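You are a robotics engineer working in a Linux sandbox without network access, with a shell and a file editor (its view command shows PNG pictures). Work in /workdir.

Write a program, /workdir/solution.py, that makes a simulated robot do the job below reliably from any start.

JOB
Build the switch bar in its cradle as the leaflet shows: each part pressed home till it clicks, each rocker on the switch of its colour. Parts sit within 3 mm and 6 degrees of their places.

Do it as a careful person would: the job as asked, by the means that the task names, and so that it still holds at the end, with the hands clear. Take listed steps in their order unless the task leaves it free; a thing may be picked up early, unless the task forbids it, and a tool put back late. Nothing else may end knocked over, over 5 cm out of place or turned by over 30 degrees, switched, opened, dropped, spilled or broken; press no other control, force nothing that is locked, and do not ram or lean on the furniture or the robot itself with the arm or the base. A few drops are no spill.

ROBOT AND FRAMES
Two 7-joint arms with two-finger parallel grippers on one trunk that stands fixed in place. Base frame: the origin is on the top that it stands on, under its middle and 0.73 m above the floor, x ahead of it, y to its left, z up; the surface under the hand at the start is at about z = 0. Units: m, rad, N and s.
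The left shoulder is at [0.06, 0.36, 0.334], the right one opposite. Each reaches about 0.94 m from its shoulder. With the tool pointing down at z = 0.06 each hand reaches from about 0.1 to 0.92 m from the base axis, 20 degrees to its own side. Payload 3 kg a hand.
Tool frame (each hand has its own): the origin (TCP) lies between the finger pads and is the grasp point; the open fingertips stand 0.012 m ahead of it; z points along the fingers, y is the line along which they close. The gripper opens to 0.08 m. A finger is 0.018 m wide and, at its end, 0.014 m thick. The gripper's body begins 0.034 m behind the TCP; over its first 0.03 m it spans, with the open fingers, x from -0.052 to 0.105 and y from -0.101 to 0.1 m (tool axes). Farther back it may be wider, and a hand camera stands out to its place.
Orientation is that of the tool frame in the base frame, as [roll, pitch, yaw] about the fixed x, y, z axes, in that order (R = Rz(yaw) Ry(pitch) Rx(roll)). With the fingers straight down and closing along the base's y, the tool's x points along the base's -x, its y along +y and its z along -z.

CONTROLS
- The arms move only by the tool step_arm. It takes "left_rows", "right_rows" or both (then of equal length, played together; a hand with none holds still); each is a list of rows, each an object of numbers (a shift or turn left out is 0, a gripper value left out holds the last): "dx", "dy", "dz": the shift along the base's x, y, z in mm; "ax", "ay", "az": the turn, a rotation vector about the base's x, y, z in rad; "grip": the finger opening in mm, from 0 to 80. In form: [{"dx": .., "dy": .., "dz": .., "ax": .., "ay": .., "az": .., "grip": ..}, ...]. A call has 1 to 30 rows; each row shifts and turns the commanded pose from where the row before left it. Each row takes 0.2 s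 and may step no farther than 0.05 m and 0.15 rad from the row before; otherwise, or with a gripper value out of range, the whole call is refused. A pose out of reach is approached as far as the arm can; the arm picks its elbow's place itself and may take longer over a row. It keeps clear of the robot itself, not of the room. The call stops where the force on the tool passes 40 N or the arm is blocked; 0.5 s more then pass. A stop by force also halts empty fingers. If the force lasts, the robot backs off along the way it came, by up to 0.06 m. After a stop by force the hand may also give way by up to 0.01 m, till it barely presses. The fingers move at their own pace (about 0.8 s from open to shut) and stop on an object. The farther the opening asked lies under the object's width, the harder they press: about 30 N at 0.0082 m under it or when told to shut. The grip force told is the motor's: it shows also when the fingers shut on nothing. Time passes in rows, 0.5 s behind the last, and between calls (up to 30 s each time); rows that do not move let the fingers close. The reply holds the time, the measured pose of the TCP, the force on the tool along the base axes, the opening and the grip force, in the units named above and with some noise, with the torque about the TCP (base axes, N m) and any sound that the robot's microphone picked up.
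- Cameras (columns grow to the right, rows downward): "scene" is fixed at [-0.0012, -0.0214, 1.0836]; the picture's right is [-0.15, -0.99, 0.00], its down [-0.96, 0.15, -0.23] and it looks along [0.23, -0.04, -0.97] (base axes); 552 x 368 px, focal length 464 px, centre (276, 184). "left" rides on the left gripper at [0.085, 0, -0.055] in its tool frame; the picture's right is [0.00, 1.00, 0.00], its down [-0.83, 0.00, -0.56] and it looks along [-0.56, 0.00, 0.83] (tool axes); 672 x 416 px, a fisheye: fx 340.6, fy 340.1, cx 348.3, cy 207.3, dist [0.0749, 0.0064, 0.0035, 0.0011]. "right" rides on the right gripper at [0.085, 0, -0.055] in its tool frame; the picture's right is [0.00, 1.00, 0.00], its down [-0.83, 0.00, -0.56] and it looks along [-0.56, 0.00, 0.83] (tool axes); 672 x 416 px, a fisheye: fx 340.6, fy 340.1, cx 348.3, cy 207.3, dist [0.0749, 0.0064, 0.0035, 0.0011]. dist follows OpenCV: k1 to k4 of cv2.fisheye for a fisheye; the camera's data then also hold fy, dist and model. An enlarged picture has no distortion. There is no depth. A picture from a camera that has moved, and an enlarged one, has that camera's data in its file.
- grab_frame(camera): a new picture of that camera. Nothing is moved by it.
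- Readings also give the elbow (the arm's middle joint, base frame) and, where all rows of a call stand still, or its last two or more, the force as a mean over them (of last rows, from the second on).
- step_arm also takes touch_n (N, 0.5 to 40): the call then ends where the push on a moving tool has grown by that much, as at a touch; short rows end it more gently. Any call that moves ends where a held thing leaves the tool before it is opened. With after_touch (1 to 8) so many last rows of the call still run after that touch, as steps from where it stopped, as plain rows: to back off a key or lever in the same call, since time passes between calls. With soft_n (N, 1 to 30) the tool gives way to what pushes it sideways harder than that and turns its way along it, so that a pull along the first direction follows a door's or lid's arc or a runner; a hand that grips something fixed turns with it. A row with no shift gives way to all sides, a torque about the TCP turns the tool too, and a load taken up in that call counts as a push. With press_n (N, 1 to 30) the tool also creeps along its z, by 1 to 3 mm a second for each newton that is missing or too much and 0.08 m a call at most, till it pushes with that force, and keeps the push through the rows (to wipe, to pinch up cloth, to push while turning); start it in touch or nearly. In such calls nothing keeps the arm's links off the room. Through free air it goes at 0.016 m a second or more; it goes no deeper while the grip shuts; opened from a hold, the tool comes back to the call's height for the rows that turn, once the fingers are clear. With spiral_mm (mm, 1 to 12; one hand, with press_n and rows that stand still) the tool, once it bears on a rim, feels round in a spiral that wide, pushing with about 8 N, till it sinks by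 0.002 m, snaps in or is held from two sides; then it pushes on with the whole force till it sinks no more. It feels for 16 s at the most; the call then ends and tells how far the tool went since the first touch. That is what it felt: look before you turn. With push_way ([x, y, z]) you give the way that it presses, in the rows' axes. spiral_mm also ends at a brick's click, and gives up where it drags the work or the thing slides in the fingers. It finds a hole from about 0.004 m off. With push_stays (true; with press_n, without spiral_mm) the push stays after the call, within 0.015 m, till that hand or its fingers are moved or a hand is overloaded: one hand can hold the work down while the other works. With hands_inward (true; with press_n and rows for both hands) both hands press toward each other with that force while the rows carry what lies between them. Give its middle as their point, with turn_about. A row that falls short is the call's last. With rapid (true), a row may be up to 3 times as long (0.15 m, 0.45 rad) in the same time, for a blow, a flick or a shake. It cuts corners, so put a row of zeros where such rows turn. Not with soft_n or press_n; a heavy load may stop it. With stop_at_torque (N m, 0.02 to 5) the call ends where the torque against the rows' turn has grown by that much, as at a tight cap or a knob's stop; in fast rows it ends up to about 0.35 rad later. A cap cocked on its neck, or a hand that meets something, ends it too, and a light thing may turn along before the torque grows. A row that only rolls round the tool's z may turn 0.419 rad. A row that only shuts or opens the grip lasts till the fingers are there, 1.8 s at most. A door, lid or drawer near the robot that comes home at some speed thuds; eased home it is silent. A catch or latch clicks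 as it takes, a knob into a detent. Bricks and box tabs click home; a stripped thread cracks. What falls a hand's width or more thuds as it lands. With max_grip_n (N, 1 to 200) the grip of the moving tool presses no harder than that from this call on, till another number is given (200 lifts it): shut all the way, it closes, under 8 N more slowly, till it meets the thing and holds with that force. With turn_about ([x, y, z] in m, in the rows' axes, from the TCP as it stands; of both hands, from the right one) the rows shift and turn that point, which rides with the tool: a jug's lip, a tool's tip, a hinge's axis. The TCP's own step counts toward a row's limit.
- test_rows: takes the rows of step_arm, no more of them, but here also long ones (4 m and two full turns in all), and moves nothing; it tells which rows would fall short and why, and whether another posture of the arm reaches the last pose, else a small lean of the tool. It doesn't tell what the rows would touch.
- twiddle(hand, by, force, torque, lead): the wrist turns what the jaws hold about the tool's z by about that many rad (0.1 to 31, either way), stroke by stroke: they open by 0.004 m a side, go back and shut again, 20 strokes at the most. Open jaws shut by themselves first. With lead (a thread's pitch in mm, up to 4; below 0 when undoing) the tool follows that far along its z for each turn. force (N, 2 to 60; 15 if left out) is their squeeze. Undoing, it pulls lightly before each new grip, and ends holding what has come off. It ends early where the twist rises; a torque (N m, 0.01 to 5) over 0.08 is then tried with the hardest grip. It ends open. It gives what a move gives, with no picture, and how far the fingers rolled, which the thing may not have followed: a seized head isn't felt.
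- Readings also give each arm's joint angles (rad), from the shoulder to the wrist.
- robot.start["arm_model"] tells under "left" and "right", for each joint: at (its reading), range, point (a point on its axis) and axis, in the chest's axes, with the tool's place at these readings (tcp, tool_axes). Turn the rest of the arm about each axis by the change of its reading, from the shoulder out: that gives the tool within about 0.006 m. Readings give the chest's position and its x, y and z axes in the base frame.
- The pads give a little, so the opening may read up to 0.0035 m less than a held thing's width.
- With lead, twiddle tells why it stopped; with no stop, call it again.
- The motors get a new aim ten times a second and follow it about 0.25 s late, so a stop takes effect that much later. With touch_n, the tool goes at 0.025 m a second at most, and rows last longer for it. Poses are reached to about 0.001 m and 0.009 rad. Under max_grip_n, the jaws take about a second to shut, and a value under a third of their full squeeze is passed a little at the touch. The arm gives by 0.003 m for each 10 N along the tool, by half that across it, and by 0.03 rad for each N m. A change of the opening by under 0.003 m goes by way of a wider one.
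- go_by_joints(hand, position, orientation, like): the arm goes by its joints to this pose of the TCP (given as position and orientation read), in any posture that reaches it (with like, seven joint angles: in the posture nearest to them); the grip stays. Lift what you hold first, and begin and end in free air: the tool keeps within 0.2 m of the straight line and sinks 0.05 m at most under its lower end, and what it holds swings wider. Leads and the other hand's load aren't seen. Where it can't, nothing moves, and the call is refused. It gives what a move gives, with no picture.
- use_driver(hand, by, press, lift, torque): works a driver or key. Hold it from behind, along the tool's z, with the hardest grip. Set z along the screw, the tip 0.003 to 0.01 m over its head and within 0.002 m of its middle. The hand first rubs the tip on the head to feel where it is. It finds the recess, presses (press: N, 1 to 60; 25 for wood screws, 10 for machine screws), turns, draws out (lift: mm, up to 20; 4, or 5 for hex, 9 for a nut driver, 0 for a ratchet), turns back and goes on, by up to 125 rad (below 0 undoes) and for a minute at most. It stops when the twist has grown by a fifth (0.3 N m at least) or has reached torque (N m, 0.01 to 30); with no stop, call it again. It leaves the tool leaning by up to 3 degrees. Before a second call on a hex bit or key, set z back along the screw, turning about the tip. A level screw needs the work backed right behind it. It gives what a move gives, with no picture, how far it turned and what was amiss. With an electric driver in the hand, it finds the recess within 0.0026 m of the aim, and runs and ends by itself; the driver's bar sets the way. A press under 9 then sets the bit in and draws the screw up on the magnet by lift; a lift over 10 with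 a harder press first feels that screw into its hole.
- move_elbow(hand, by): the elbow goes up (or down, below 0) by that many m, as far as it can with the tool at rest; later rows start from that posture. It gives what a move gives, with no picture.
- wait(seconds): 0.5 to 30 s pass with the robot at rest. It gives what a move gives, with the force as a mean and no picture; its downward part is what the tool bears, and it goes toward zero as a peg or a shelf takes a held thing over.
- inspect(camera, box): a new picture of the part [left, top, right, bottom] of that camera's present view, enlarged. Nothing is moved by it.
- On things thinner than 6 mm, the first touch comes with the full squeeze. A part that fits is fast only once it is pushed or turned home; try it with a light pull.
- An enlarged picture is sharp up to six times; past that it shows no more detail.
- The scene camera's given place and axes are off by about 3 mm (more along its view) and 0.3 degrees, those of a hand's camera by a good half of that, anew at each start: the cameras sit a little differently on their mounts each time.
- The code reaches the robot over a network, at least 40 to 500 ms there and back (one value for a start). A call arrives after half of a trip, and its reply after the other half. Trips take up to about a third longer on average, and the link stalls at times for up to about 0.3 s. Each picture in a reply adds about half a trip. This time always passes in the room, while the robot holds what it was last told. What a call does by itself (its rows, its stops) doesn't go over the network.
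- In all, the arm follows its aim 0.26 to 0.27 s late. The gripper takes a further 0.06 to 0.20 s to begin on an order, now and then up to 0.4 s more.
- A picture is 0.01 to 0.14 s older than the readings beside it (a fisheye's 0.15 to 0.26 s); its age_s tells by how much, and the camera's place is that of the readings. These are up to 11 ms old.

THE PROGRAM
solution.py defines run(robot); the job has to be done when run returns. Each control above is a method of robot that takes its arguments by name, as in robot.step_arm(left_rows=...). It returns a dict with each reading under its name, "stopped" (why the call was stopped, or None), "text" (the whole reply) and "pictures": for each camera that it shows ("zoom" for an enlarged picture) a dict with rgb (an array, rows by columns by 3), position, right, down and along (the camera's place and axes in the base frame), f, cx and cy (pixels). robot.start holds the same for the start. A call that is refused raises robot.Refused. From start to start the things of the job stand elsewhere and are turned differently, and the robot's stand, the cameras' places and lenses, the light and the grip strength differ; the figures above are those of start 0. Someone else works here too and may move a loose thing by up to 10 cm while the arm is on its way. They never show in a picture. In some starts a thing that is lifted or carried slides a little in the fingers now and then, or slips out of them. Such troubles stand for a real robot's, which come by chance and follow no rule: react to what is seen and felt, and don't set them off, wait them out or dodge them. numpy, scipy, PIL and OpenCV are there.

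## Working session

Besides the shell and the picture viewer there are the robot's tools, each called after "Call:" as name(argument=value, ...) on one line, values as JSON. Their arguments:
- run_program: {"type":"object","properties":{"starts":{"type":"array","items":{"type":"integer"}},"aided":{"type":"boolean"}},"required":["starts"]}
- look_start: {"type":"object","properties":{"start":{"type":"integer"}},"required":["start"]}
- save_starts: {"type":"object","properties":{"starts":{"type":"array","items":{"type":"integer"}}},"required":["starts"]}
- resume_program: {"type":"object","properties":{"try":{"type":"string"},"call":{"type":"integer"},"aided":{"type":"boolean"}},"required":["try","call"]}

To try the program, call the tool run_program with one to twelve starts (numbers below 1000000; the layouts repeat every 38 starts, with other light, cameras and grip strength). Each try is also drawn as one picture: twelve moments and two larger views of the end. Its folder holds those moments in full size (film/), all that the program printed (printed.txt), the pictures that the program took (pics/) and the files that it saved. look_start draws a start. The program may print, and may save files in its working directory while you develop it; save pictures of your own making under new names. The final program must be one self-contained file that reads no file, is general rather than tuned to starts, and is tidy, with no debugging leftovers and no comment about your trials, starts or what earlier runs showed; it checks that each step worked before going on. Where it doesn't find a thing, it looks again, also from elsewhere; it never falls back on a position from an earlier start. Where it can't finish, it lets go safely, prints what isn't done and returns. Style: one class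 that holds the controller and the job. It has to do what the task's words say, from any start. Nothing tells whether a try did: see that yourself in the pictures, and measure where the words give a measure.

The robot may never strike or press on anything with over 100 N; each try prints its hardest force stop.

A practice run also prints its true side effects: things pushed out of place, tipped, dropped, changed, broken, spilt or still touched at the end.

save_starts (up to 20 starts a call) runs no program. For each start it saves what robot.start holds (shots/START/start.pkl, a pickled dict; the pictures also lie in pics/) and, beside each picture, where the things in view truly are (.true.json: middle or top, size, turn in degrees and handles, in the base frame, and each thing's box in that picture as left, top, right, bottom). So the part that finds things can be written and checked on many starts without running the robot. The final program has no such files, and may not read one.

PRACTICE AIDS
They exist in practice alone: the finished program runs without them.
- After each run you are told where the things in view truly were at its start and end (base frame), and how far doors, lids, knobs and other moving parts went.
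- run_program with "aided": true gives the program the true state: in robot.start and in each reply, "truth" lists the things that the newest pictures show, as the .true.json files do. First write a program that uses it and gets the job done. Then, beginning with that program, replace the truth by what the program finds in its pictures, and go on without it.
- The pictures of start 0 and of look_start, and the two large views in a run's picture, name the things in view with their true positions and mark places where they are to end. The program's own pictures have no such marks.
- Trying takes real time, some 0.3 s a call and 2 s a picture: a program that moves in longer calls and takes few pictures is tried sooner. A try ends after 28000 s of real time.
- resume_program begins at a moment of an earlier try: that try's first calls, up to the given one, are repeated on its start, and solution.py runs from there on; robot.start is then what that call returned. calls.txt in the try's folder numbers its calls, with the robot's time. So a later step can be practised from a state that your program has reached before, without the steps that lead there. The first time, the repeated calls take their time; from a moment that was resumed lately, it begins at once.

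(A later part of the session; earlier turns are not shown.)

View /workdir/v/a.png

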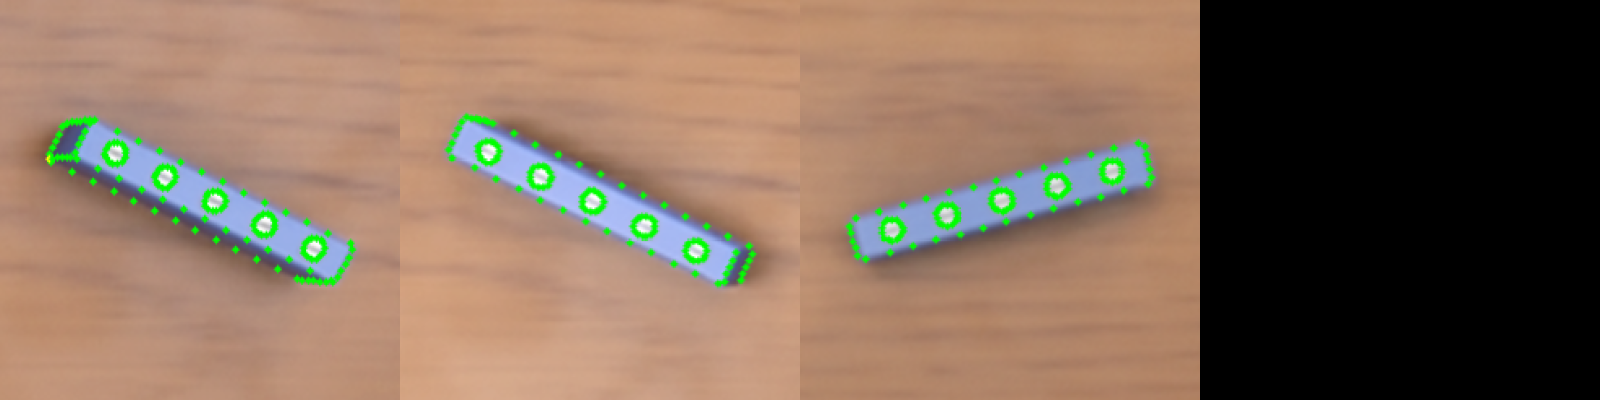

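```bash
cd /workdir; ls; wc -l src/*; cat src/a_head.py src/b_shapes.py src/c_parts.py
```

```text
__pycache__
ba.py
col.py
core.py
dev.py
dots.py
ex.py
lay.py
lib.py
meas.py
pics
plotlay.py
runs
sheet.py
shots
solution.py
src
start0
survey_sol.py
t1.py
t2.py
v
   54 src/a_head.py
   85 src/b_shapes.py
   80 src/c_parts.py
  143 src/d_fit.py
  154 src/e_colour.py
  516 total
"""Builds the switch bar in its cradle. Lengths are in mm and angles in rad; poses are 4 x 4 matrices."""
import itertools
from types import SimpleNamespace as Record

import cv2
import numpy as np
from scipy import ndimage
from scipy.spatial.transform import Rotation

X, Y, Z = np.eye(3)
DEG = np.pi / 180


# ---------------------------------------------------------------- poses

def frame(x=0.0, y=0.0, z=0.0, yaw=0.0):
    c, s = np.cos(yaw), np.sin(yaw)
    return np.array([[c, -s, 0, x], [s, c, 0, y], [0, 0, 1, z], [0, 0, 0, 1.0]])


def turn(vector, about=(0, 0, 0)):
    pose = np.eye(4)
    pose[:3, :3] = Rotation.from_rotvec(vector).as_matrix()
    pose[:3, 3] = about - pose[:3, :3] @ about
    return pose


def inverse(pose):
    return np.linalg.inv(pose)


def apply(pose, points):
    return np.asarray(points) @ pose[:3, :3].T + pose[:3, 3]


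def rotation_between(a, b):
    return Rotation.from_matrix(b[:3, :3] @ a[:3, :3].T).as_rotvec()


def heading(pose):
    return np.arctan2(pose[1, 0], pose[0, 0])


def wrap(angle, period=2 * np.pi):
    return (angle + period / 2) % period - period / 2


def unit(vectors):
    return vectors / np.maximum(np.linalg.norm(vectors, axis=-1, keepdims=True), 1e-9)


def ramp(value, zero, one):
    return np.clip((value - zero) / (one - zero), 0, 1)


# ---------------------------------------------------------------- shapes
# A shape has convex hulls, boxes that hide what lies behind them, and points along its edges. An edge point is a
# row of: the centre of its rounding, its direction, the normals of its two faces, and the rounding's radius.

def shape(edges=(), boxes=(), hulls=()):
    return Record(edges=np.reshape(edges, (-1, 13)), boxes=np.reshape(boxes, (-1, 2, 3)), hulls=list(hulls))


def join(*shapes):
    return shape(np.vstack([s.edges for s in shapes]), np.vstack([s.boxes for s in shapes]),
                 [hull for s in shapes for hull in s.hulls])


def moved(body, pose):
    """The shape at a pose that is turned by whole right angles."""
    edges = body.edges.copy()
    edges[:, :12] = (edges[:, :12].reshape(-1, 4, 3) @ pose[:3, :3].T).reshape(-1, 12)
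    edges[:, :3] += pose[:3, 3]
    return shape(edges, np.sort(apply(pose, body.boxes), axis=1), [apply(pose, hull) for hull in body.hulls])


def line(start, end, normal, other, rounding):
    start, end = np.asarray(start, float), np.asarray(end, float)
    length = np.linalg.norm(end - start)
    count = int(1.7 * np.sqrt(length))
    steps = np.linspace(1.2, length - 1.2, count) / length if length > 3.3 else []
    core = start - rounding * (normal + other)
    return [[*(core + t * (end - start)), *unit(end - start), *normal, *other, rounding] for t in steps]


def solid(x, y, z):
    """A box without edges to look for; each side is a range, or half a size about zero."""
    ranges = np.array([sorted(r) if np.ndim(r) else (-r, r) for r in (x, y, z)], float)
    return shape(boxes=ranges.T, hulls=[np.array(list(itertools.product(*ranges)))])


def frame_edges(x, y, z, rounding=0.6, keep=lambda normal, other: True):
    box, edges = solid(x, y, z).boxes[0], []
    for along, i, j in itertools.product(range(3), (0, 1), (0, 1)):
        a, b = (along + 1) % 3, (along + 2) % 3
        ends = box.copy()
        ends[:, a], ends[:, b] = box[i, a], box[j, b]
        normal, other = np.eye(3)[a] * (2 * i - 1), np.eye(3)[b] * (2 * j - 1)
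        if keep(normal, other):
            edges += line(*ends, normal, other, rounding)
    return shape(edges)


def block(x, y, z, rounding=0.6):
    return join(solid(x, y, z), frame_edges(x, y, z, rounding))


def outline(x, y, z):
    """A rectangle drawn on a face that looks up."""
    corners = solid(x, y, (z, z)).hulls[0][[0, 2, 6, 4, 0]]
    return shape([point for a, b in zip(corners, corners[1:]) for point in line(a, b, Z, Z, 0)])


def circle(count):
    angles = np.arange(count) * 2 * np.pi / count
    return np.c_[np.cos(angles), np.sin(angles), 0 * angles]


def spot(x, y, z, radius):
    return shape([[*(radius * r + (x, y, z)), *np.cross(Z, r), *Z, *Z, 0] for r in circle(14)])


def cylinder(radius, bottom, top, rounding=0.6):
    edges, rim = [], circle(int(4 * np.sqrt(radius)) * 2)
    for height, up, r in ((top, Z, rounding), (bottom, -Z, 0.4)):
        edges += [[*((radius - r) * n + height * Z - r * up), *np.cross(Z, n), *n, *up, r] for n in rim]
    for a, b in itertools.product((X, -X), (Y, -Y)):
        corner = radius * (a + b)
        edges += line(corner + bottom * Z, corner + (top - rounding) * Z, a, b, radius)
    rings = ((radius, bottom), (radius, top - rounding), (radius - 0.3 * rounding, top - 0.3 * rounding),
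             (radius - rounding, top))
    core = solid(0.68 * radius, 0.68 * radius, (bottom, top - 0.4 * rounding))
    return shape(edges, core.boxes, [np.vstack([r * rim + z * Z for r, z in rings])])


def walls(x, y, inner_x, inner_y, z):
    return join(*[solid((s * inner_x, s * x), y, z) for s in (-1, 1)],
                *[solid(x, (s * inner_y, s * y), z) for s in (-1, 1)])


def gripper(width, margin=0.0):
    """The gripper at this opening, in the tool's frame."""
    half, m = width / 2, margin
    fingers = [solid(x + m, (s * (half + inner - m), s * (half + outer + m)), (top, bottom + m))
               for s in (-1, 1) for x, inner, outer, top, bottom in
               ((9, 0, 14.5, -5.5, 12.3), (10, 7, 20, -12, -5.5), (10.5, 11, 25, -20, -12), (10.5, 12, 28, -34, -20))]
    return join(*fingers, solid(26, 101, (-110, -34)), solid((-52, 0), 45, (-110, -42)))


def cradle_shape():
    pieces = [block(107.7, 41.7, (0, 8.1), 0.5), solid(132, 12, (0, 7))]
    for s in (-1, 1):
        end = (s * 87.6, s * 93.6), 34.6, (8.1, 20.3)
        pieces += [solid(*end), frame_edges(*end, 0.4, lambda a, b: (a + b)[2] <= 0 or (a + b)[0] * s >= 0)]
        for t in (-1, 1):
            side = (s * 54.9, s * 87.6), (t * 28.6, t * 34.6), (8.1, 20.3)
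            pieces += [solid(*side), frame_edges(*side, 0.4, lambda a, b: (a + b)[0] * s <= 0 and (
                (a + b)[2] <= 0 or (a + b)[1] * t >= 0))]
    return join(*pieces)


def box_shape():
    return join(frame_edges(87, 28, (0, 26.3), 0.4), walls(87, 28, 84, 25, (0, 26)), solid(87, 28, (0, 3)),
                outline(84.6, 25.9, 26.3), outline(83.8, 25, 3.2), spot(-40, 0, 3.2, 4), spot(40, 0, 3.2, 4))


def grid_shape():
    return join(frame_edges(87, 25.1, (5.1, 9), 0.4), walls(87, 25, 70, 15, (5, 9)), spot(-79, 0, 9, 4),
                *[solid((x - 2, x + 2), 15, (5, 9)) for x in range(-48, 49, 24)],
                *[outline((x - 10.2, x + 10.2), 15.4, 9) for x in range(-60, 61, 24)],
                *[solid(83, (s * 21, s * 24.5), (0, 5)) for s in (-1, 1)])


def plate_shape():
    return join(frame_edges(88.9, 29.1, (0, 9), 0.5), walls(89, 29, 71.6, 18.6, (0, 9)), outline(71.6, 18.6, 9))


def module_shape(*peg):
    foot = frame_edges(9.6, 14.8, (2.5, 9), 0.3, lambda a, b: (a + b)[2] == 0)
    return join(block(11, 18, (9, 21.1), 1.0), solid(9.6, 14.8, (0, 9)), foot, *peg)


def strip_shape():
    return join(block(32, 4.5, (0, 15), 0.6), *[spot(x, 0, 15.3, 2.25) for x in range(-24, 25, 12)])


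def part(name, kind, body, colour, seat, marks=(), tone=None, period=np.pi):
    """seat: its place along the bar and its height in the cradle. marks: points and their colours. tone: how much
    brighter than the table a colourless part is, as a logarithm. period: the turn that leaves it the same."""
    corners = np.vstack(body.hulls)
    low, high = corners.min(0), corners.max(0)
    return Record(name=name, kind=kind, body=body, colour=colour, seat=frame(seat[0], 0, seat[1]), marks=marks,
                  tone=tone, period=period, size=high - low, middle=(low + high) / 2, pose=None, home=False)


def leaflet_parts():
    """The parts in the order of the leaflet. The bar's x runs from the robot's left to its right."""
    switch, rocker = module_shape(block(3.1, 6, (20, 25.6), 0.9)), block(9.7, 14, (0, 11), 0.7)
    lever, holes = [((0, 0, 25.6), "plain")], [((0, y, 21), "dark") for y in (-8, 8)]
    screws = [((x, y, 15.3), "brass") for x in (-24, 0, 24) for y in (-1.2, 1.2)]
    return [
        part("back box", "box", box_shape(), "plain", (0, 8), [((-40, 0, 3), "red"), ((40, 0, 3), "blue")], 0.4,
             2 * np.pi),
        part("red strip", "strip", strip_shape(), "red", (-40, 11), screws),
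        part("blue strip", "strip", strip_shape(), "blue", (40, 11), screws),
        part("grid", "grid", grid_shape(), "plain", (0, 29), [((-79, 0, 9), "warm")], 0.0, 2 * np.pi),
        part("pilot", "module", module_shape(cylinder(3.4, 21, 27.6, 2.8)), "plain", (-60, 29), tone=-0.3),
        part("red switch", "module", switch, "red", (-36, 29), lever),
        part("blue switch", "module", switch, "blue", (-12, 29), lever),
        part("dimmer", "module", module_shape(cylinder(3, 21, 28.7, 2.5)), "plain", (12, 29), tone=0.45),
        part("first outlet", "module", module_shape(), "plain", (36, 29), holes, 0.9),
        part("second outlet", "module", module_shape(), "plain", (60, 29), holes, 0.9),
        part("face plate", "plate", plate_shape(), "plain", (0, 38), tone=1.0),
        part("lens", "cap", cylinder(8, 0, 14, 5.6), "orange", (-60, 50), period=0),
        part("red rocker", "cap", rocker, "red", (-36, 50)),
        part("blue rocker", "cap", rocker, "blue", (-12, 50)),
        part("knob", "cap", cylinder(9.9, 0, 15.1, 0.5), "plain", (12, 50), tone=0.75, period=0),
    ]
```

```bash
cd /workdir; cat src/d_fit.py src/e_colour.py; cat dev.py t2.py lay.py
```

```text
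# ---------------------------------------------------------------- fitting shapes to the edges in a picture

def project(view, points):
    seen = (points - view.camera[:3, 3]) @ view.camera[:3, :3]
    return seen[..., :2] / np.maximum(seen[..., 2:], 1.0) * view.focal + view.centre


def on_level(view, pixels, height):
    pixels = np.asarray(pixels, float)
    rays = np.concatenate([(pixels - view.centre) / view.focal, np.ones(pixels.shape[:-1] + (1,))], -1)
    rays, eye = rays @ view.camera[:3, :3].T, view.camera[:3, 3]
    return eye + rays * (height - eye[2]) / np.minimum(rays[..., 2:], -1e-3)


def hidden(points, eye, boxes):
    """Which points have a box between them and the eye."""
    with np.errstate(divide="ignore", invalid="ignore"):
        way = (eye - points)[:, None]
        a, b = (boxes[:, 0] + 0.4 - points[:, None]) / way, (boxes[:, 1] - 0.4 - points[:, None]) / way
    enter, leave = np.minimum(a, b).max(-1), np.maximum(a, b).min(-1)
    return ((leave > np.maximum(enter, 0)) & (enter < 1)).any(-1)


def edge_points(view, body, pose, others=()):
    """The shape's edge points that the view shows, in the shape's frame, with their normals in the picture."""
    core, along, normal, other = (body.edges[:, i:i + 3] for i in (0, 3, 6, 9))
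    rounding, eye = body.edges[:, 12], apply(inverse(pose), view.camera[:3, 3])
    sight = unit(eye - core)
    first, second = (normal * sight).sum(1), (other * sight).sum(1)
    outer = (first > 0) != (second > 0)
    inner = (np.minimum(first, second) > 0.15) & (rounding < 2)
    side = unit(np.cross(along, sight))
    side *= np.sign((side * (normal + other)).sum(1, keepdims=True))
    points = core + rounding[:, None] * np.where(outer[:, None], side, unit(normal + other))
    keep = (outer | inner) & (np.abs((along * sight).sum(1)) < 0.96) & ~hidden(points, eye, body.boxes)
    for thing, place in [(view.gripper, view.tool), *others]:
        into = inverse(place)
        keep &= ~hidden(apply(into @ pose, points), apply(into, view.camera[:3, 3]), thing.boxes)
    pixels = project(view, apply(pose, points))
    keep &= ((pixels > 4) & (pixels < np.array(view.rgb.shape[1::-1]) - 5)).all(1)
    tangent = unit(project(view, apply(pose, points + 0.1 * along)) - pixels)
    depth = apply(inverse(view.camera) @ pose, points)[:, 2]
    return Record(points=points[keep], pixels=pixels[keep], across=tangent[keep, ::-1] * (1, -1),
                  scale=view.focal / depth[keep], weight=np.where(outer | (rounding == 0), 1, 0.5)[keep],
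                  index=np.flatnonzero(keep))


def edge_strength(view, found, reach, step):
    """How strong an edge lies at each offset (in steps, out to reach) across each edge point, from 0 to 1."""
    offsets = np.arange(-round(reach / step), round(reach / step) + 1) * step
    across = found.across * found.scale[:, None]
    profile = 0
    for aside in (-0.6, -0.3, 0, 0.3, 0.6):
        at = (found.pixels + aside * across[:, ::-1] * (1, -1))[:, None] + offsets[:, None] * across[:, None]
        profile += cv2.remap(view.log, at.astype(np.float32), None, cv2.INTER_LINEAR, borderMode=cv2.BORDER_REPLICATE)
    blur = max(1.0, 1.1 / (step * np.median(found.scale)))
    slope = ndimage.gaussian_filter1d(profile / 5, blur, axis=1, order=1, mode="nearest") * blur * 2.5
    grey = slope.mean(-1, keepdims=True)
    strength = np.sqrt(0.3 * grey[..., 0] ** 2 + 1.5 * ((slope - grey) ** 2).sum(-1))
    return offsets, strength / (strength + 0.07)


def search(view, body, pose, slides, reach, turns, others=()):
    """The best of the given turned poses, each slid by up to reach along two directions of the base frame."""
    step, best = max(0.3, reach / 14), (-1.0, pose)
    shifts = np.array(list(itertools.product(np.arange(-14, 15) * step, repeat=2)))
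    shifts = shifts[np.linalg.norm(shifts, axis=1) <= reach] @ np.array(slides)
    for turned in turns:
        found = edge_points(view, body, turned, others)
        if len(found.points) < 12:
            continue
        offsets, strength = edge_strength(view, found, reach + step, step / 2)
        strength = ndimage.maximum_filter1d(strength, 3, axis=1)
        world = apply(turned, found.points)
        motion = np.stack([((project(view, world + d) - found.pixels) * found.across).sum(1) for d in (X, Y, Z)], 1)
        index = np.rint(shifts @ motion.T / found.scale / (step / 2)).astype(int) + len(offsets) // 2
        score = strength[np.arange(len(world)), np.clip(index, 0, len(offsets) - 1)] @ found.weight
        score /= found.weight.sum()
        if score.max() > best[0]:
            best = score.max(), frame(*shifts[score.argmax()]) @ turned
    return best


def nearest_edges(view, body, pose, reach, others=()):
    """Pairs each edge point with the picture's most likely edge near it."""
    found = edge_points(view, body, pose, others)
    if not len(found.points):
        return None
    step = reach / 12
    offsets, strength = edge_strength(view, found, 2 * reach, step)
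    left, middle, right = strength[:, :-2], strength[:, 1:-1], strength[:, 2:]
    merit = middle * (middle >= left) * (middle >= right) * np.exp(-0.5 * (offsets[1:-1] / reach) ** 2)
    pick = np.arange(len(merit)), merit.argmax(1)
    bend = np.minimum(left[pick] - 2 * middle[pick] + right[pick], -1e-6)
    found.offset = offsets[1:-1][pick[1]] + step * np.clip((left[pick] - right[pick]) / (2 * bend), -0.5, 0.5)
    found.target = found.pixels + found.across * (found.offset * found.scale)[:, None]
    found.merit = merit[pick]
    return found


def nudge(change):
    return frame(*change[:3]) @ turn(change[3:6])


def refine(views, body, pose, freedom, others=(), mount_freedom=None):
    """Fits the pose to the edges in the views. Freedom tells how far it may shift along and turn about the base axes.

    With mount_freedom the camera's place on the hand is fitted too. Gives the pose, how well the edges agree with
    it (0 to 1), and the correction of the mount.
    """
    spread = np.r_[freedom, np.zeros(6) if mount_freedom is None else mount_freedom]
    free, state, start = np.flatnonzero(spread), np.zeros(12), pose
    middle = apply(start, body.edges[:, :3].mean(0))

    def place(values):
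        return frame(*values[:3]) @ turn(values[3:6], middle) @ start

    def seen(view, values):
        return Record(**{**vars(view), "camera": view.camera @ nudge(values[6:])})

    def errors(values):
        return np.concatenate([((project(seen(v, values), apply(place(values), f.points)) - f.target)
                                * f.across).sum(1) / f.scale for v, f in pairs])

    for reach in (1.2, 0.8, 0.5, 0.4):
        pairs = [(v, nearest_edges(seen(v, state), body, place(state), reach, others)) for v in views]
        pairs = [pair for pair in pairs if pair[1]]
        if not pairs:
            return start, 0.0, np.eye(4)
        weight = np.concatenate([f.weight for _, f in pairs])
        merit = np.concatenate([f.merit for _, f in pairs])
        error = errors(state)
        slope = np.stack([errors(state + np.eye(12)[i] * spread[i] / 100) - error for i in free], 1) * 100
        change = np.zeros(len(free))
        for _ in range(6):
            trust = weight * merit ** 2 / (1 + ((error + slope @ change) / (0.35 * reach)) ** 2) / 0.3 ** 2
            change = -np.linalg.solve(slope.T * trust @ slope + np.eye(len(free)),
                                      slope.T * trust @ error + state[free] / spread[free])
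        state[free] += change * spread[free]
    agreement = (weight * ramp(merit, 0.1, 0.4) * np.exp(-0.5 * (errors(state) / 0.35) ** 2)).sum() / weight.sum()
    return place(state), agreement, nudge(state[6:])


# ---------------------------------------------------------------- finding parts by colour and outline

WOOD = np.array([0.45, -0.41])


def chroma(view):
    return np.dstack([view.log[..., 0] - view.log[..., 1], view.log[..., 2] - view.log[..., 1]])


def colour_cast(views):
    """How far the table's colour in these pictures lies from that of wood in white light."""
    tints = np.vstack([chroma(view)[::4, ::4].reshape(-1, 2) for view in views])
    return np.median(tints[np.linalg.norm(tints - WOOD, axis=1) < 0.28], axis=0) - WOOD


def colour_maps(view, cast):
    """For each colour, how likely each pixel has it; also each pixel's brightness against the table round it."""
    a, b = cv2.GaussianBlur(chroma(view) - cast.astype(np.float32), (0, 0), 0.8).transpose(2, 0, 1)
    redness, warmth, light = a + 1.15 * b, a - b, view.log.mean(-1)
    wood = ramp(np.abs(redness), 0.3, 0.2) * ramp(warmth, 0.36, 0.52)
    span = 22 * view.focal / view.camera[2, 3]

    def table(values):
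        small = cv2.resize(np.dstack([values * wood, wood + 1e-6]), None, fx=1 / 8, fy=1 / 8,
                           interpolation=cv2.INTER_AREA)
        near = cv2.GaussianBlur(small, (0, 0), span / 8) + 0.01 * small.mean((0, 1))
        return cv2.resize(near[..., 0] / near[..., 1], values.shape[::-1])

    glow = np.exp(view.log[..., 0]) - np.exp(view.log[..., 2] - cast[1] + cast[0]).astype(np.float32)
    orange = np.maximum(ramp(glow / table(glow), 1.3, 1.7), ramp(warmth - table(warmth), 0.45, 0.75))
    orange *= ramp(redness, 0.45, 0.25) * ramp(a, 0.45, 0.6)
    return dict(wood=wood * (1 - orange), orange=orange, red=ramp(redness, 0.25, 0.45) * ramp(a, 0.25, 0.4),
                blue=ramp(warmth, -0.15, -0.35), warm=ramp(warmth, 0.4, 0.7), brass=ramp(redness, 0.15, -0.1) *
                ramp(warmth, 0, 0.25), plain=ramp(warmth, 0.55, 0.38) * ramp(warmth, -0.3, -0.15),
                green=ramp(a + 0.5 * b, -0.06, -0.16) * ramp(b, 0.25, 0.1), tone=light - table(light))


def silhouette(view, body, pose, size=None, origin=0, scale=1.0):
    mask = np.zeros(size or view.rgb.shape[:2], np.uint8)
    for hull in body.hulls:
        pixels = ((project(view, apply(pose, hull)) + 0.5) * scale - 0.5 - origin).clip(-2e4, 2e4)
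        cv2.fillConvexPoly(mask, cv2.convexHull(np.rint(pixels * 16).astype(np.int32)), 1, shift=4)
    return mask


def sample(view, image, points):
    pixels = project(view, points).astype(np.float32).reshape(1, -1, 2)
    return cv2.remap(image.astype(np.float32), pixels, None, cv2.INTER_LINEAR, borderMode=cv2.BORDER_REPLICATE)[0]


def grown(mask, pixels):
    return cv2.dilate(mask, cv2.getStructuringElement(cv2.MORPH_ELLIPSE, (2 * max(1, round(pixels)) + 1,) * 2))


def unhidden(view, others=()):
    """The pixels that neither the hand nor one of the other things covers."""
    mask = silhouette(view, shape(hulls=gripper(view.width, 1.5).hulls[:8]), view.tool)
    for body, pose in others:
        mask |= silhouette(view, body, pose)
    return 1 - mask


def outline_matches(view, thing, lies, near=None, radius=None):
    """Poses at which the thing's silhouette covers a patch of its colour, near a place or anywhere in the view."""
    reach, height = np.linalg.norm(thing.size) / 2, apply(lies[0], thing.middle)[2]
    aim = on_level(view, view.centre, height) if near is None else np.r_[near[:2], height]
    grain = max(2.0, reach / 28) if near is None else max(0.9, reach / 45)
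    scale = np.linalg.norm(aim - view.camera[:3, 3]) / view.focal / grain
    own = np.where(view.free, view.maps[thing.colour], 0.4).astype(np.float32)
    own = cv2.resize(own, None, fx=scale, fy=scale, interpolation=cv2.INTER_AREA)
    pad, half = int(1.15 * reach / grain + 5), max(own.shape) // 2 if near is None else int(radius / grain) + 1
    cell = np.rint((project(view, aim) + 0.5) * scale - 0.5) if near is not None else np.array(own.shape[::-1]) // 2
    patch = cv2.warpAffine(own, np.float32(np.c_[np.eye(2), half + pad - cell]), (2 * (half + pad) + 1,) * 2,
                           flags=cv2.INTER_NEAREST, borderValue=0.4)
    seed, scores, poses = on_level(view, (cell + 0.5) / scale - 0.5, height), [], []
    count = (36 if reach > 30 else 16) * (1 if near is None else 2)
    for lie in lies:
        period = min(thing.period, np.pi) if abs(lie[2, 2]) > 0.99 else 2 * np.pi
        for yaw in np.arange(0, max(period - 0.01, 0.01), 2 * np.pi / count):
            turned = frame(yaw=yaw) @ lie
            poses.append(frame(*(seed - apply(turned, thing.middle))[:2]) @ turned)
            mask = silhouette(view, thing.body, poses[-1], (2 * pad + 1,) * 2, cell - pad, scale)
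            ring = grown(mask, 2.5) - mask
            template = mask / max(mask.sum(), 1) - ring / max(ring.sum(), 1)
            scores.append(cv2.matchTemplate(patch, template.astype(np.float32), cv2.TM_CCORR))
    best, which, found = np.max(scores, 0), np.argmax(scores, 0), []
    for row, column in np.argwhere((best == ndimage.maximum_filter(best, 15)) & (best > 0.2)):
        shift = on_level(view, (cell + (column - half, row - half) + 0.5) / scale - 0.5, height) - seed
        found.append((best[row, column], frame(*shift) @ poses[which[row, column]]))
    return sorted(found, key=lambda match: -match[0])


def marks_seen(view, thing, pose):
    """How well the thing's dots, screws or holes show where they belong; a half for those out of sight."""
    if not thing.marks:
        return 1.0
    points = np.array([point for point, _ in thing.marks], float)
    world, eye = apply(pose, points), view.camera[:3, 3]
    tone = sample(view, view.maps["tone"], world)
    face = np.median(sample(view, view.maps["tone"], apply(pose, circle(8) * 7 + points.mean(0))))
    shown = [ramp(face - t, 0.1, 0.45) if colour == "dark" else sample(view, view.maps[colour], p)[0]
             for p, t, (_, colour) in zip(world, tone, thing.marks)]
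    pixels = project(view, world)
    unseen = (hidden(points + 0.5 * Z, apply(inverse(pose), eye), thing.body.boxes) | (pixels < 0).any(1)
              | (pixels >= view.rgb.shape[1::-1]).any(1) | (sample(view, view.free, world) < 0.5))
    return np.where(unseen, 0.5, shown).mean()


def likeness(view, thing, pose, agreement):
    """How surely the picture shows this thing at this pose, from 0 to 1."""
    per_mm = view.focal / np.linalg.norm(pose[:3, 3] - view.camera[:3, 3])
    mask, free = silhouette(view, thing.body, pose), view.free
    inside, ring = (mask & free) > 0, ((grown(mask, 4 * per_mm) - grown(mask, per_mm)) & free) > 0
    corners = project(view, apply(pose, np.vstack(thing.body.hulls)))
    whole = ((corners > 0) & (corners < view.rgb.shape[1::-1])).all(1).mean() * inside.sum() / max(mask.sum(), 1)
    if inside.sum() < 20 or ring.sum() < 20:
        return 0.0
    own = view.maps[thing.colour]
    score = ramp(own[inside].mean() - 0.6 * own[ring].mean(), 0.1, 0.8) * (0.15 + 0.85 * agreement)
    score *= (0.6 + 0.4 * whole) * (0.4 + 0.6 * marks_seen(view, thing, pose))
    score *= 0.3 + 0.7 * ramp(view.maps["wood"][ring].mean(), 0, 0.5)
    if thing.tone is not None:
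        tone = np.percentile(view.maps["tone"][inside], 70)
        score *= 0.2 + 0.8 * np.exp(-0.5 * ((tone - thing.tone) / 0.42) ** 2)
    return score


def settle(view, thing, pose, others=()):
    """Brings a rough pose onto the picture's edges. Gives the likeness and the pose."""
    reach, middle = np.linalg.norm(thing.size) / 2, apply(pose, thing.middle)
    round_now = thing.period == 0 and abs(pose[2, 2]) > 0.99
    yaws = [0] if round_now else np.arange(-4, 5) * min(3 * DEG, 1.3 / reach)
    _, pose = search(view, thing.body, pose, (X, Y), 3 + reach / 25, [turn(Z * a, middle) @ pose for a in yaws], others)
    pose, agreement, _ = refine([view], thing.body, pose, [3, 3, 0, 0, 0, 0 if round_now else 0.1], others)
    if thing.period > np.pi:
        pose = max(pose, pose @ frame(yaw=np.pi), key=lambda p: marks_seen(view, thing, p))
    return likeness(view, thing, pose, agreement), pose


def sighting(view, thing, lies, near, radius):
    """The likeness and pose of the thing's best match in the view near a place."""
    rough = [match for lie in lies for match in outline_matches(view, thing, [lie], near, radius)[:1]]
    rough = [pose for score, pose in rough if score > max(match[0] for match in rough) - 0.2]
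    return max([settle(view, thing, pose) for pose in rough] + [(0.0, None)], key=lambda match: match[0])


def sightings(views, thing, lies, most):
    """The likeliest places of the thing anywhere in the views, best first, as likeness and pose."""
    rough = [(score, pose, view) for view in views for score, pose in outline_matches(view, thing, lies)]
    rough.sort(key=lambda match: -match[0])
    found = [sighting(view, thing, lies, apply(pose, thing.middle), 9) for _, pose, view in rough[:most]]
    return sorted((match for match in found if match[0] > 0), key=lambda match: -match[0])

import sys,glob,pickle,os,importlib
def build(parts=None,out='/workdir/core.py'):
    s=''.join(open(f).read() for f in sorted(glob.glob('/workdir/src/*.py')) if parts is None or os.path.basename(f)[0] in parts)
    open(out,'w').write(s)
build(out='/workdir/core.py')
from core import *
np.set_printoptions(suppress=True,precision=2,linewidth=200)
MOUNT0=np.eye(4); MOUNT0[:3,:3]=np.array([[0,1,0],[-.8271,0,-.562],[-.562,0,.8271]]).T; MOUNT0[:3,3]=[85,0,-55]
u,_,vt=np.linalg.svd(MOUNT0[:3,:3]); MOUNT0[:3,:3]=u@vt
CAL={'right':nudge(np.r_[-0.41,0.23,3.07,-np.array([0.93,2.2,3.15])/1000]),'left':nudge(np.r_[0.53,-0.93,0.01,-np.array([3.9,0.1,4.1])/1000])}
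def loadv(n,cal=None,width=80):
    d=pickle.load(open(n+'.pkl','rb')); rgb=cv2.imread(n+'.png')[:,:,::-1].copy(); T=np.eye(4); T[:3,3]=d['tool'][0]*1000; T[:3,:3]=d['tool'][1]
    t=d.get('truth'); t=t['things'] if isinstance(t,dict) else t
    v=Record(gripper=gripper(width,.8),rgb=rgb,log=np.log(cv2.GaussianBlur(rgb.astype(np.float32),(0,0),.7)+8),tool=T,camera=T@MOUNT0@(np.eye(4) if cal is None else CAL[cal]),focal=d['f'],centre=np.array([d['cx']-.5,d['cy']-.5]),width=width,truth=t,name=n); v.free=unhidden(v); return v
def draw(v,body,pose,others=(),size=None,crop=True):
    f=nearest_edges(v,body,pose,.4,others); S=2; im=cv2.resize(((v.rgb/255.)**.7*255).astype(np.uint8),None,fx=S,fy=S,interpolation=cv2.INTER_CUBIC)
    if f:
        for p,t,m in zip(f.pixels,f.target,f.merit):
            a=tuple(np.rint((p+.5)*S-.5).astype(int).tolist()); b=tuple(np.rint((t+.5)*S-.5).astype(int).tolist())
            cv2.line(im,a,b,(255,0,255)); cv2.circle(im,a,2,(0,255,0) if m>.25 else (255,255,0),-1)
        if crop:
            c=(f.pixels.min(0)+f.pixels.max(0))/2*S; r=(np.ptp(f.pixels,axis=0).max()/2*1.15+8)*S; im=cv2.getRectSubPix(im,(int(2*r),int(2*r)),tuple(c.tolist()))
    return cv2.resize(im,(size,size),interpolation=cv2.INTER_AREA) if size else im
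def save(ims,cols,out='/workdir/v/a.png'):
    ims=list(ims)+[ims[0]*0]*(-len(ims)%cols); cv2.imwrite(out,np.vstack([np.hstack(ims[i:i+cols]) for i in range(0,len(ims),cols)])[:,:,::-1])
def dims(make,d0,sets,free=None,iters=4):
    """sets: list of (views,pose); fits named sizes and planar poses"""
    from scipy.optimize import least_squares
    names=list(free or d0); d=dict(d0); poses=[p for _,p in sets]
    for reach in (1.2,.8,.5,.4,.4)[-iters-1:]:
        b=make(**d); P=[[(v,nearest_edges(v,b,p,reach)) for v in vs] for (vs,_),p in zip(sets,poses)]
        base=[[f.points-b.edges[f.index,:3] for v,f in q] for q in P]
        def res(x):
            bb=make(**{**d,**dict(zip(names,x))}); o=[]
            if len(bb.edges)!=len(b.edges): bb=b
            for k,q in enumerate(P):
                y=x[len(names)+3*k:][:3]; T=poses[k]@frame(y[0],y[1],0,y[2]/50)
                for (v,f),off in zip(q,base[k]):
                    pts=bb.edges[f.index,:3]+off*((bb.edges[f.index,12]+1e-9)/(b.edges[f.index,12]+1e-9))[:,None]
                    o.append(((project(v,apply(T,pts))-f.target)*f.across).sum(1)/f.scale*f.merit*f.weight**.5)
            return np.concatenate(o+[(x[:len(names)]-[d0[n] for n in names])*.05])
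        r=least_squares(res,np.r_[[d[n] for n in names],np.zeros(3*len(sets))],loss='cauchy',f_scale=.1,diff_step=None,max_nfev=12)
        d.update(zip(names,r.x)); poses=[p@frame(y[0],y[1],0,y[2]/50) for p,y in zip(poses,r.x[len(names):].reshape(-1,3))]
    print({k:round(float(v),2) for k,v in d.items()},[np.r_[p[:2,3],heading(p)/DEG] for p in poses]); return d,poses
from dev import *
import time,lay
NAMES={'back box':'grey back box','red strip':'red terminal strip','blue strip':'blue terminal strip','grid':'black grid','pilot':'black pilot module','red switch':'red switch module','blue switch':'blue switch module','dimmer':'grey dimmer module','first outlet':'white outlet module','second outlet':'white outlet module','face plate':'white face plate','lens':'orange lens','red rocker':'red rocker','blue rocker':'blue rocker','knob':'cream dimmer knob'}
def views(s):
    D=glob.glob(f'runs/0*_start{s}')[0]; V=[loadv(f'{D}/s{i}') for i in range(6)]
    for W in (V[:4],V[4:]):
        c=colour_cast(W)
        for v in W: v.maps=colour_maps(v,c)
    return V
if __name__=='__main__':
  cv2.setNumThreads(1)
  for s in map(int,sys.argv[1:]):
    t0=time.time(); V=views(s); L=lay.layout(s-38); o=[]; mn=1;worst=0;ALL=[]
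    for t in leaflet_parts():
        if t.name=='second outlet': continue
        S=sightings(V,t,[frame(z=10 if t.kind in('grid','plate') else 0)],12 if t.kind=='module' and t.colour=='plain' else 6)
        T=[x for x in L if x['name']==NAMES[t.name]]
        err=lambda p,x:(np.linalg.norm(p[:2,3]-np.array(x['centre'][:2])*1000),abs(wrap(heading(p)-x['yaw']*DEG,t.period))/DEG if t.period else 0)
        good=[max([(sc,)+err(p,x) for sc,p in S if err(p,x)[0]<8]+[(0,0,0)]) for x in T]
        bad=max([(sc,tuple(p[:2,3].round())) for sc,p in S if min(err(p,x)[0] for x in T)>=8]+[(0,())])
        ALL+=[(sc,t.name,p,min(err(p,x) for x in T)) for sc,p in S]
        g=min(good); mn=min(mn,g[0]); worst=max(worst,g[1])
        if g[0]<.45 or bad[0]>g[0]-.08 or g[1]>5 or g[2]>3: o.append(f'{t.name} {np.array(g)} bad {bad[0]:.2f}{np.array(bad[1])}')
    print(s,f'{time.time()-t0:.0f}s min {mn:.2f} err {worst:.1f}',' | '.join(o),flush=True)
import json,glob,pickle,numpy as np
def layout(i):
    T={}
    fs=glob.glob(f'runs/0*_start{i+38}/s?.pkl')
    for f in fs:
        t=pickle.load(open(f,'rb'))['truth']; t=t['things'] if isinstance(t,dict) else t
        for x in t: T[(x['name'],tuple(x['centre']))]=x
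    return list(T.values())
PARTS=('back box','terminal','black grid','module','face plate','orange lens','rocker','dimmer knob')
def ispart(x): return any(p in x['name'] for p in PARTS)
if __name__=='__main__':
    for i in range(38):
        L=layout(i); P=[x for x in L if ispart(x)]; o=[]
        for x in P:
            c=np.array(x['centre'][:2]); rr=np.hypot(*(c-[.06,-.36])); rl=np.hypot(*(c-[.06,.36]))
            if not(.28<rr<.78) and not(.28<rl<.66) : o.append(f"{x['name'].split()[-1] if 'module' not in x['name'] else x['name'][:12]}({c[0]:.3f},{c[1]:.3f},{x['yaw']:.0f}) r{rr:.2f} l{rl:.2f}")
        lf=[x for x in L if x['name']=='switch bar leaflet'][0]; g=[x for x in L if x['name']=='white face plate'][0]
        print(i,len(P),'gap %.3f'%(lf['centre'][0]-lf['size'][1]/2-g['centre'][0]),lf['yaw'],g['yaw'],'|'.join(o))
```

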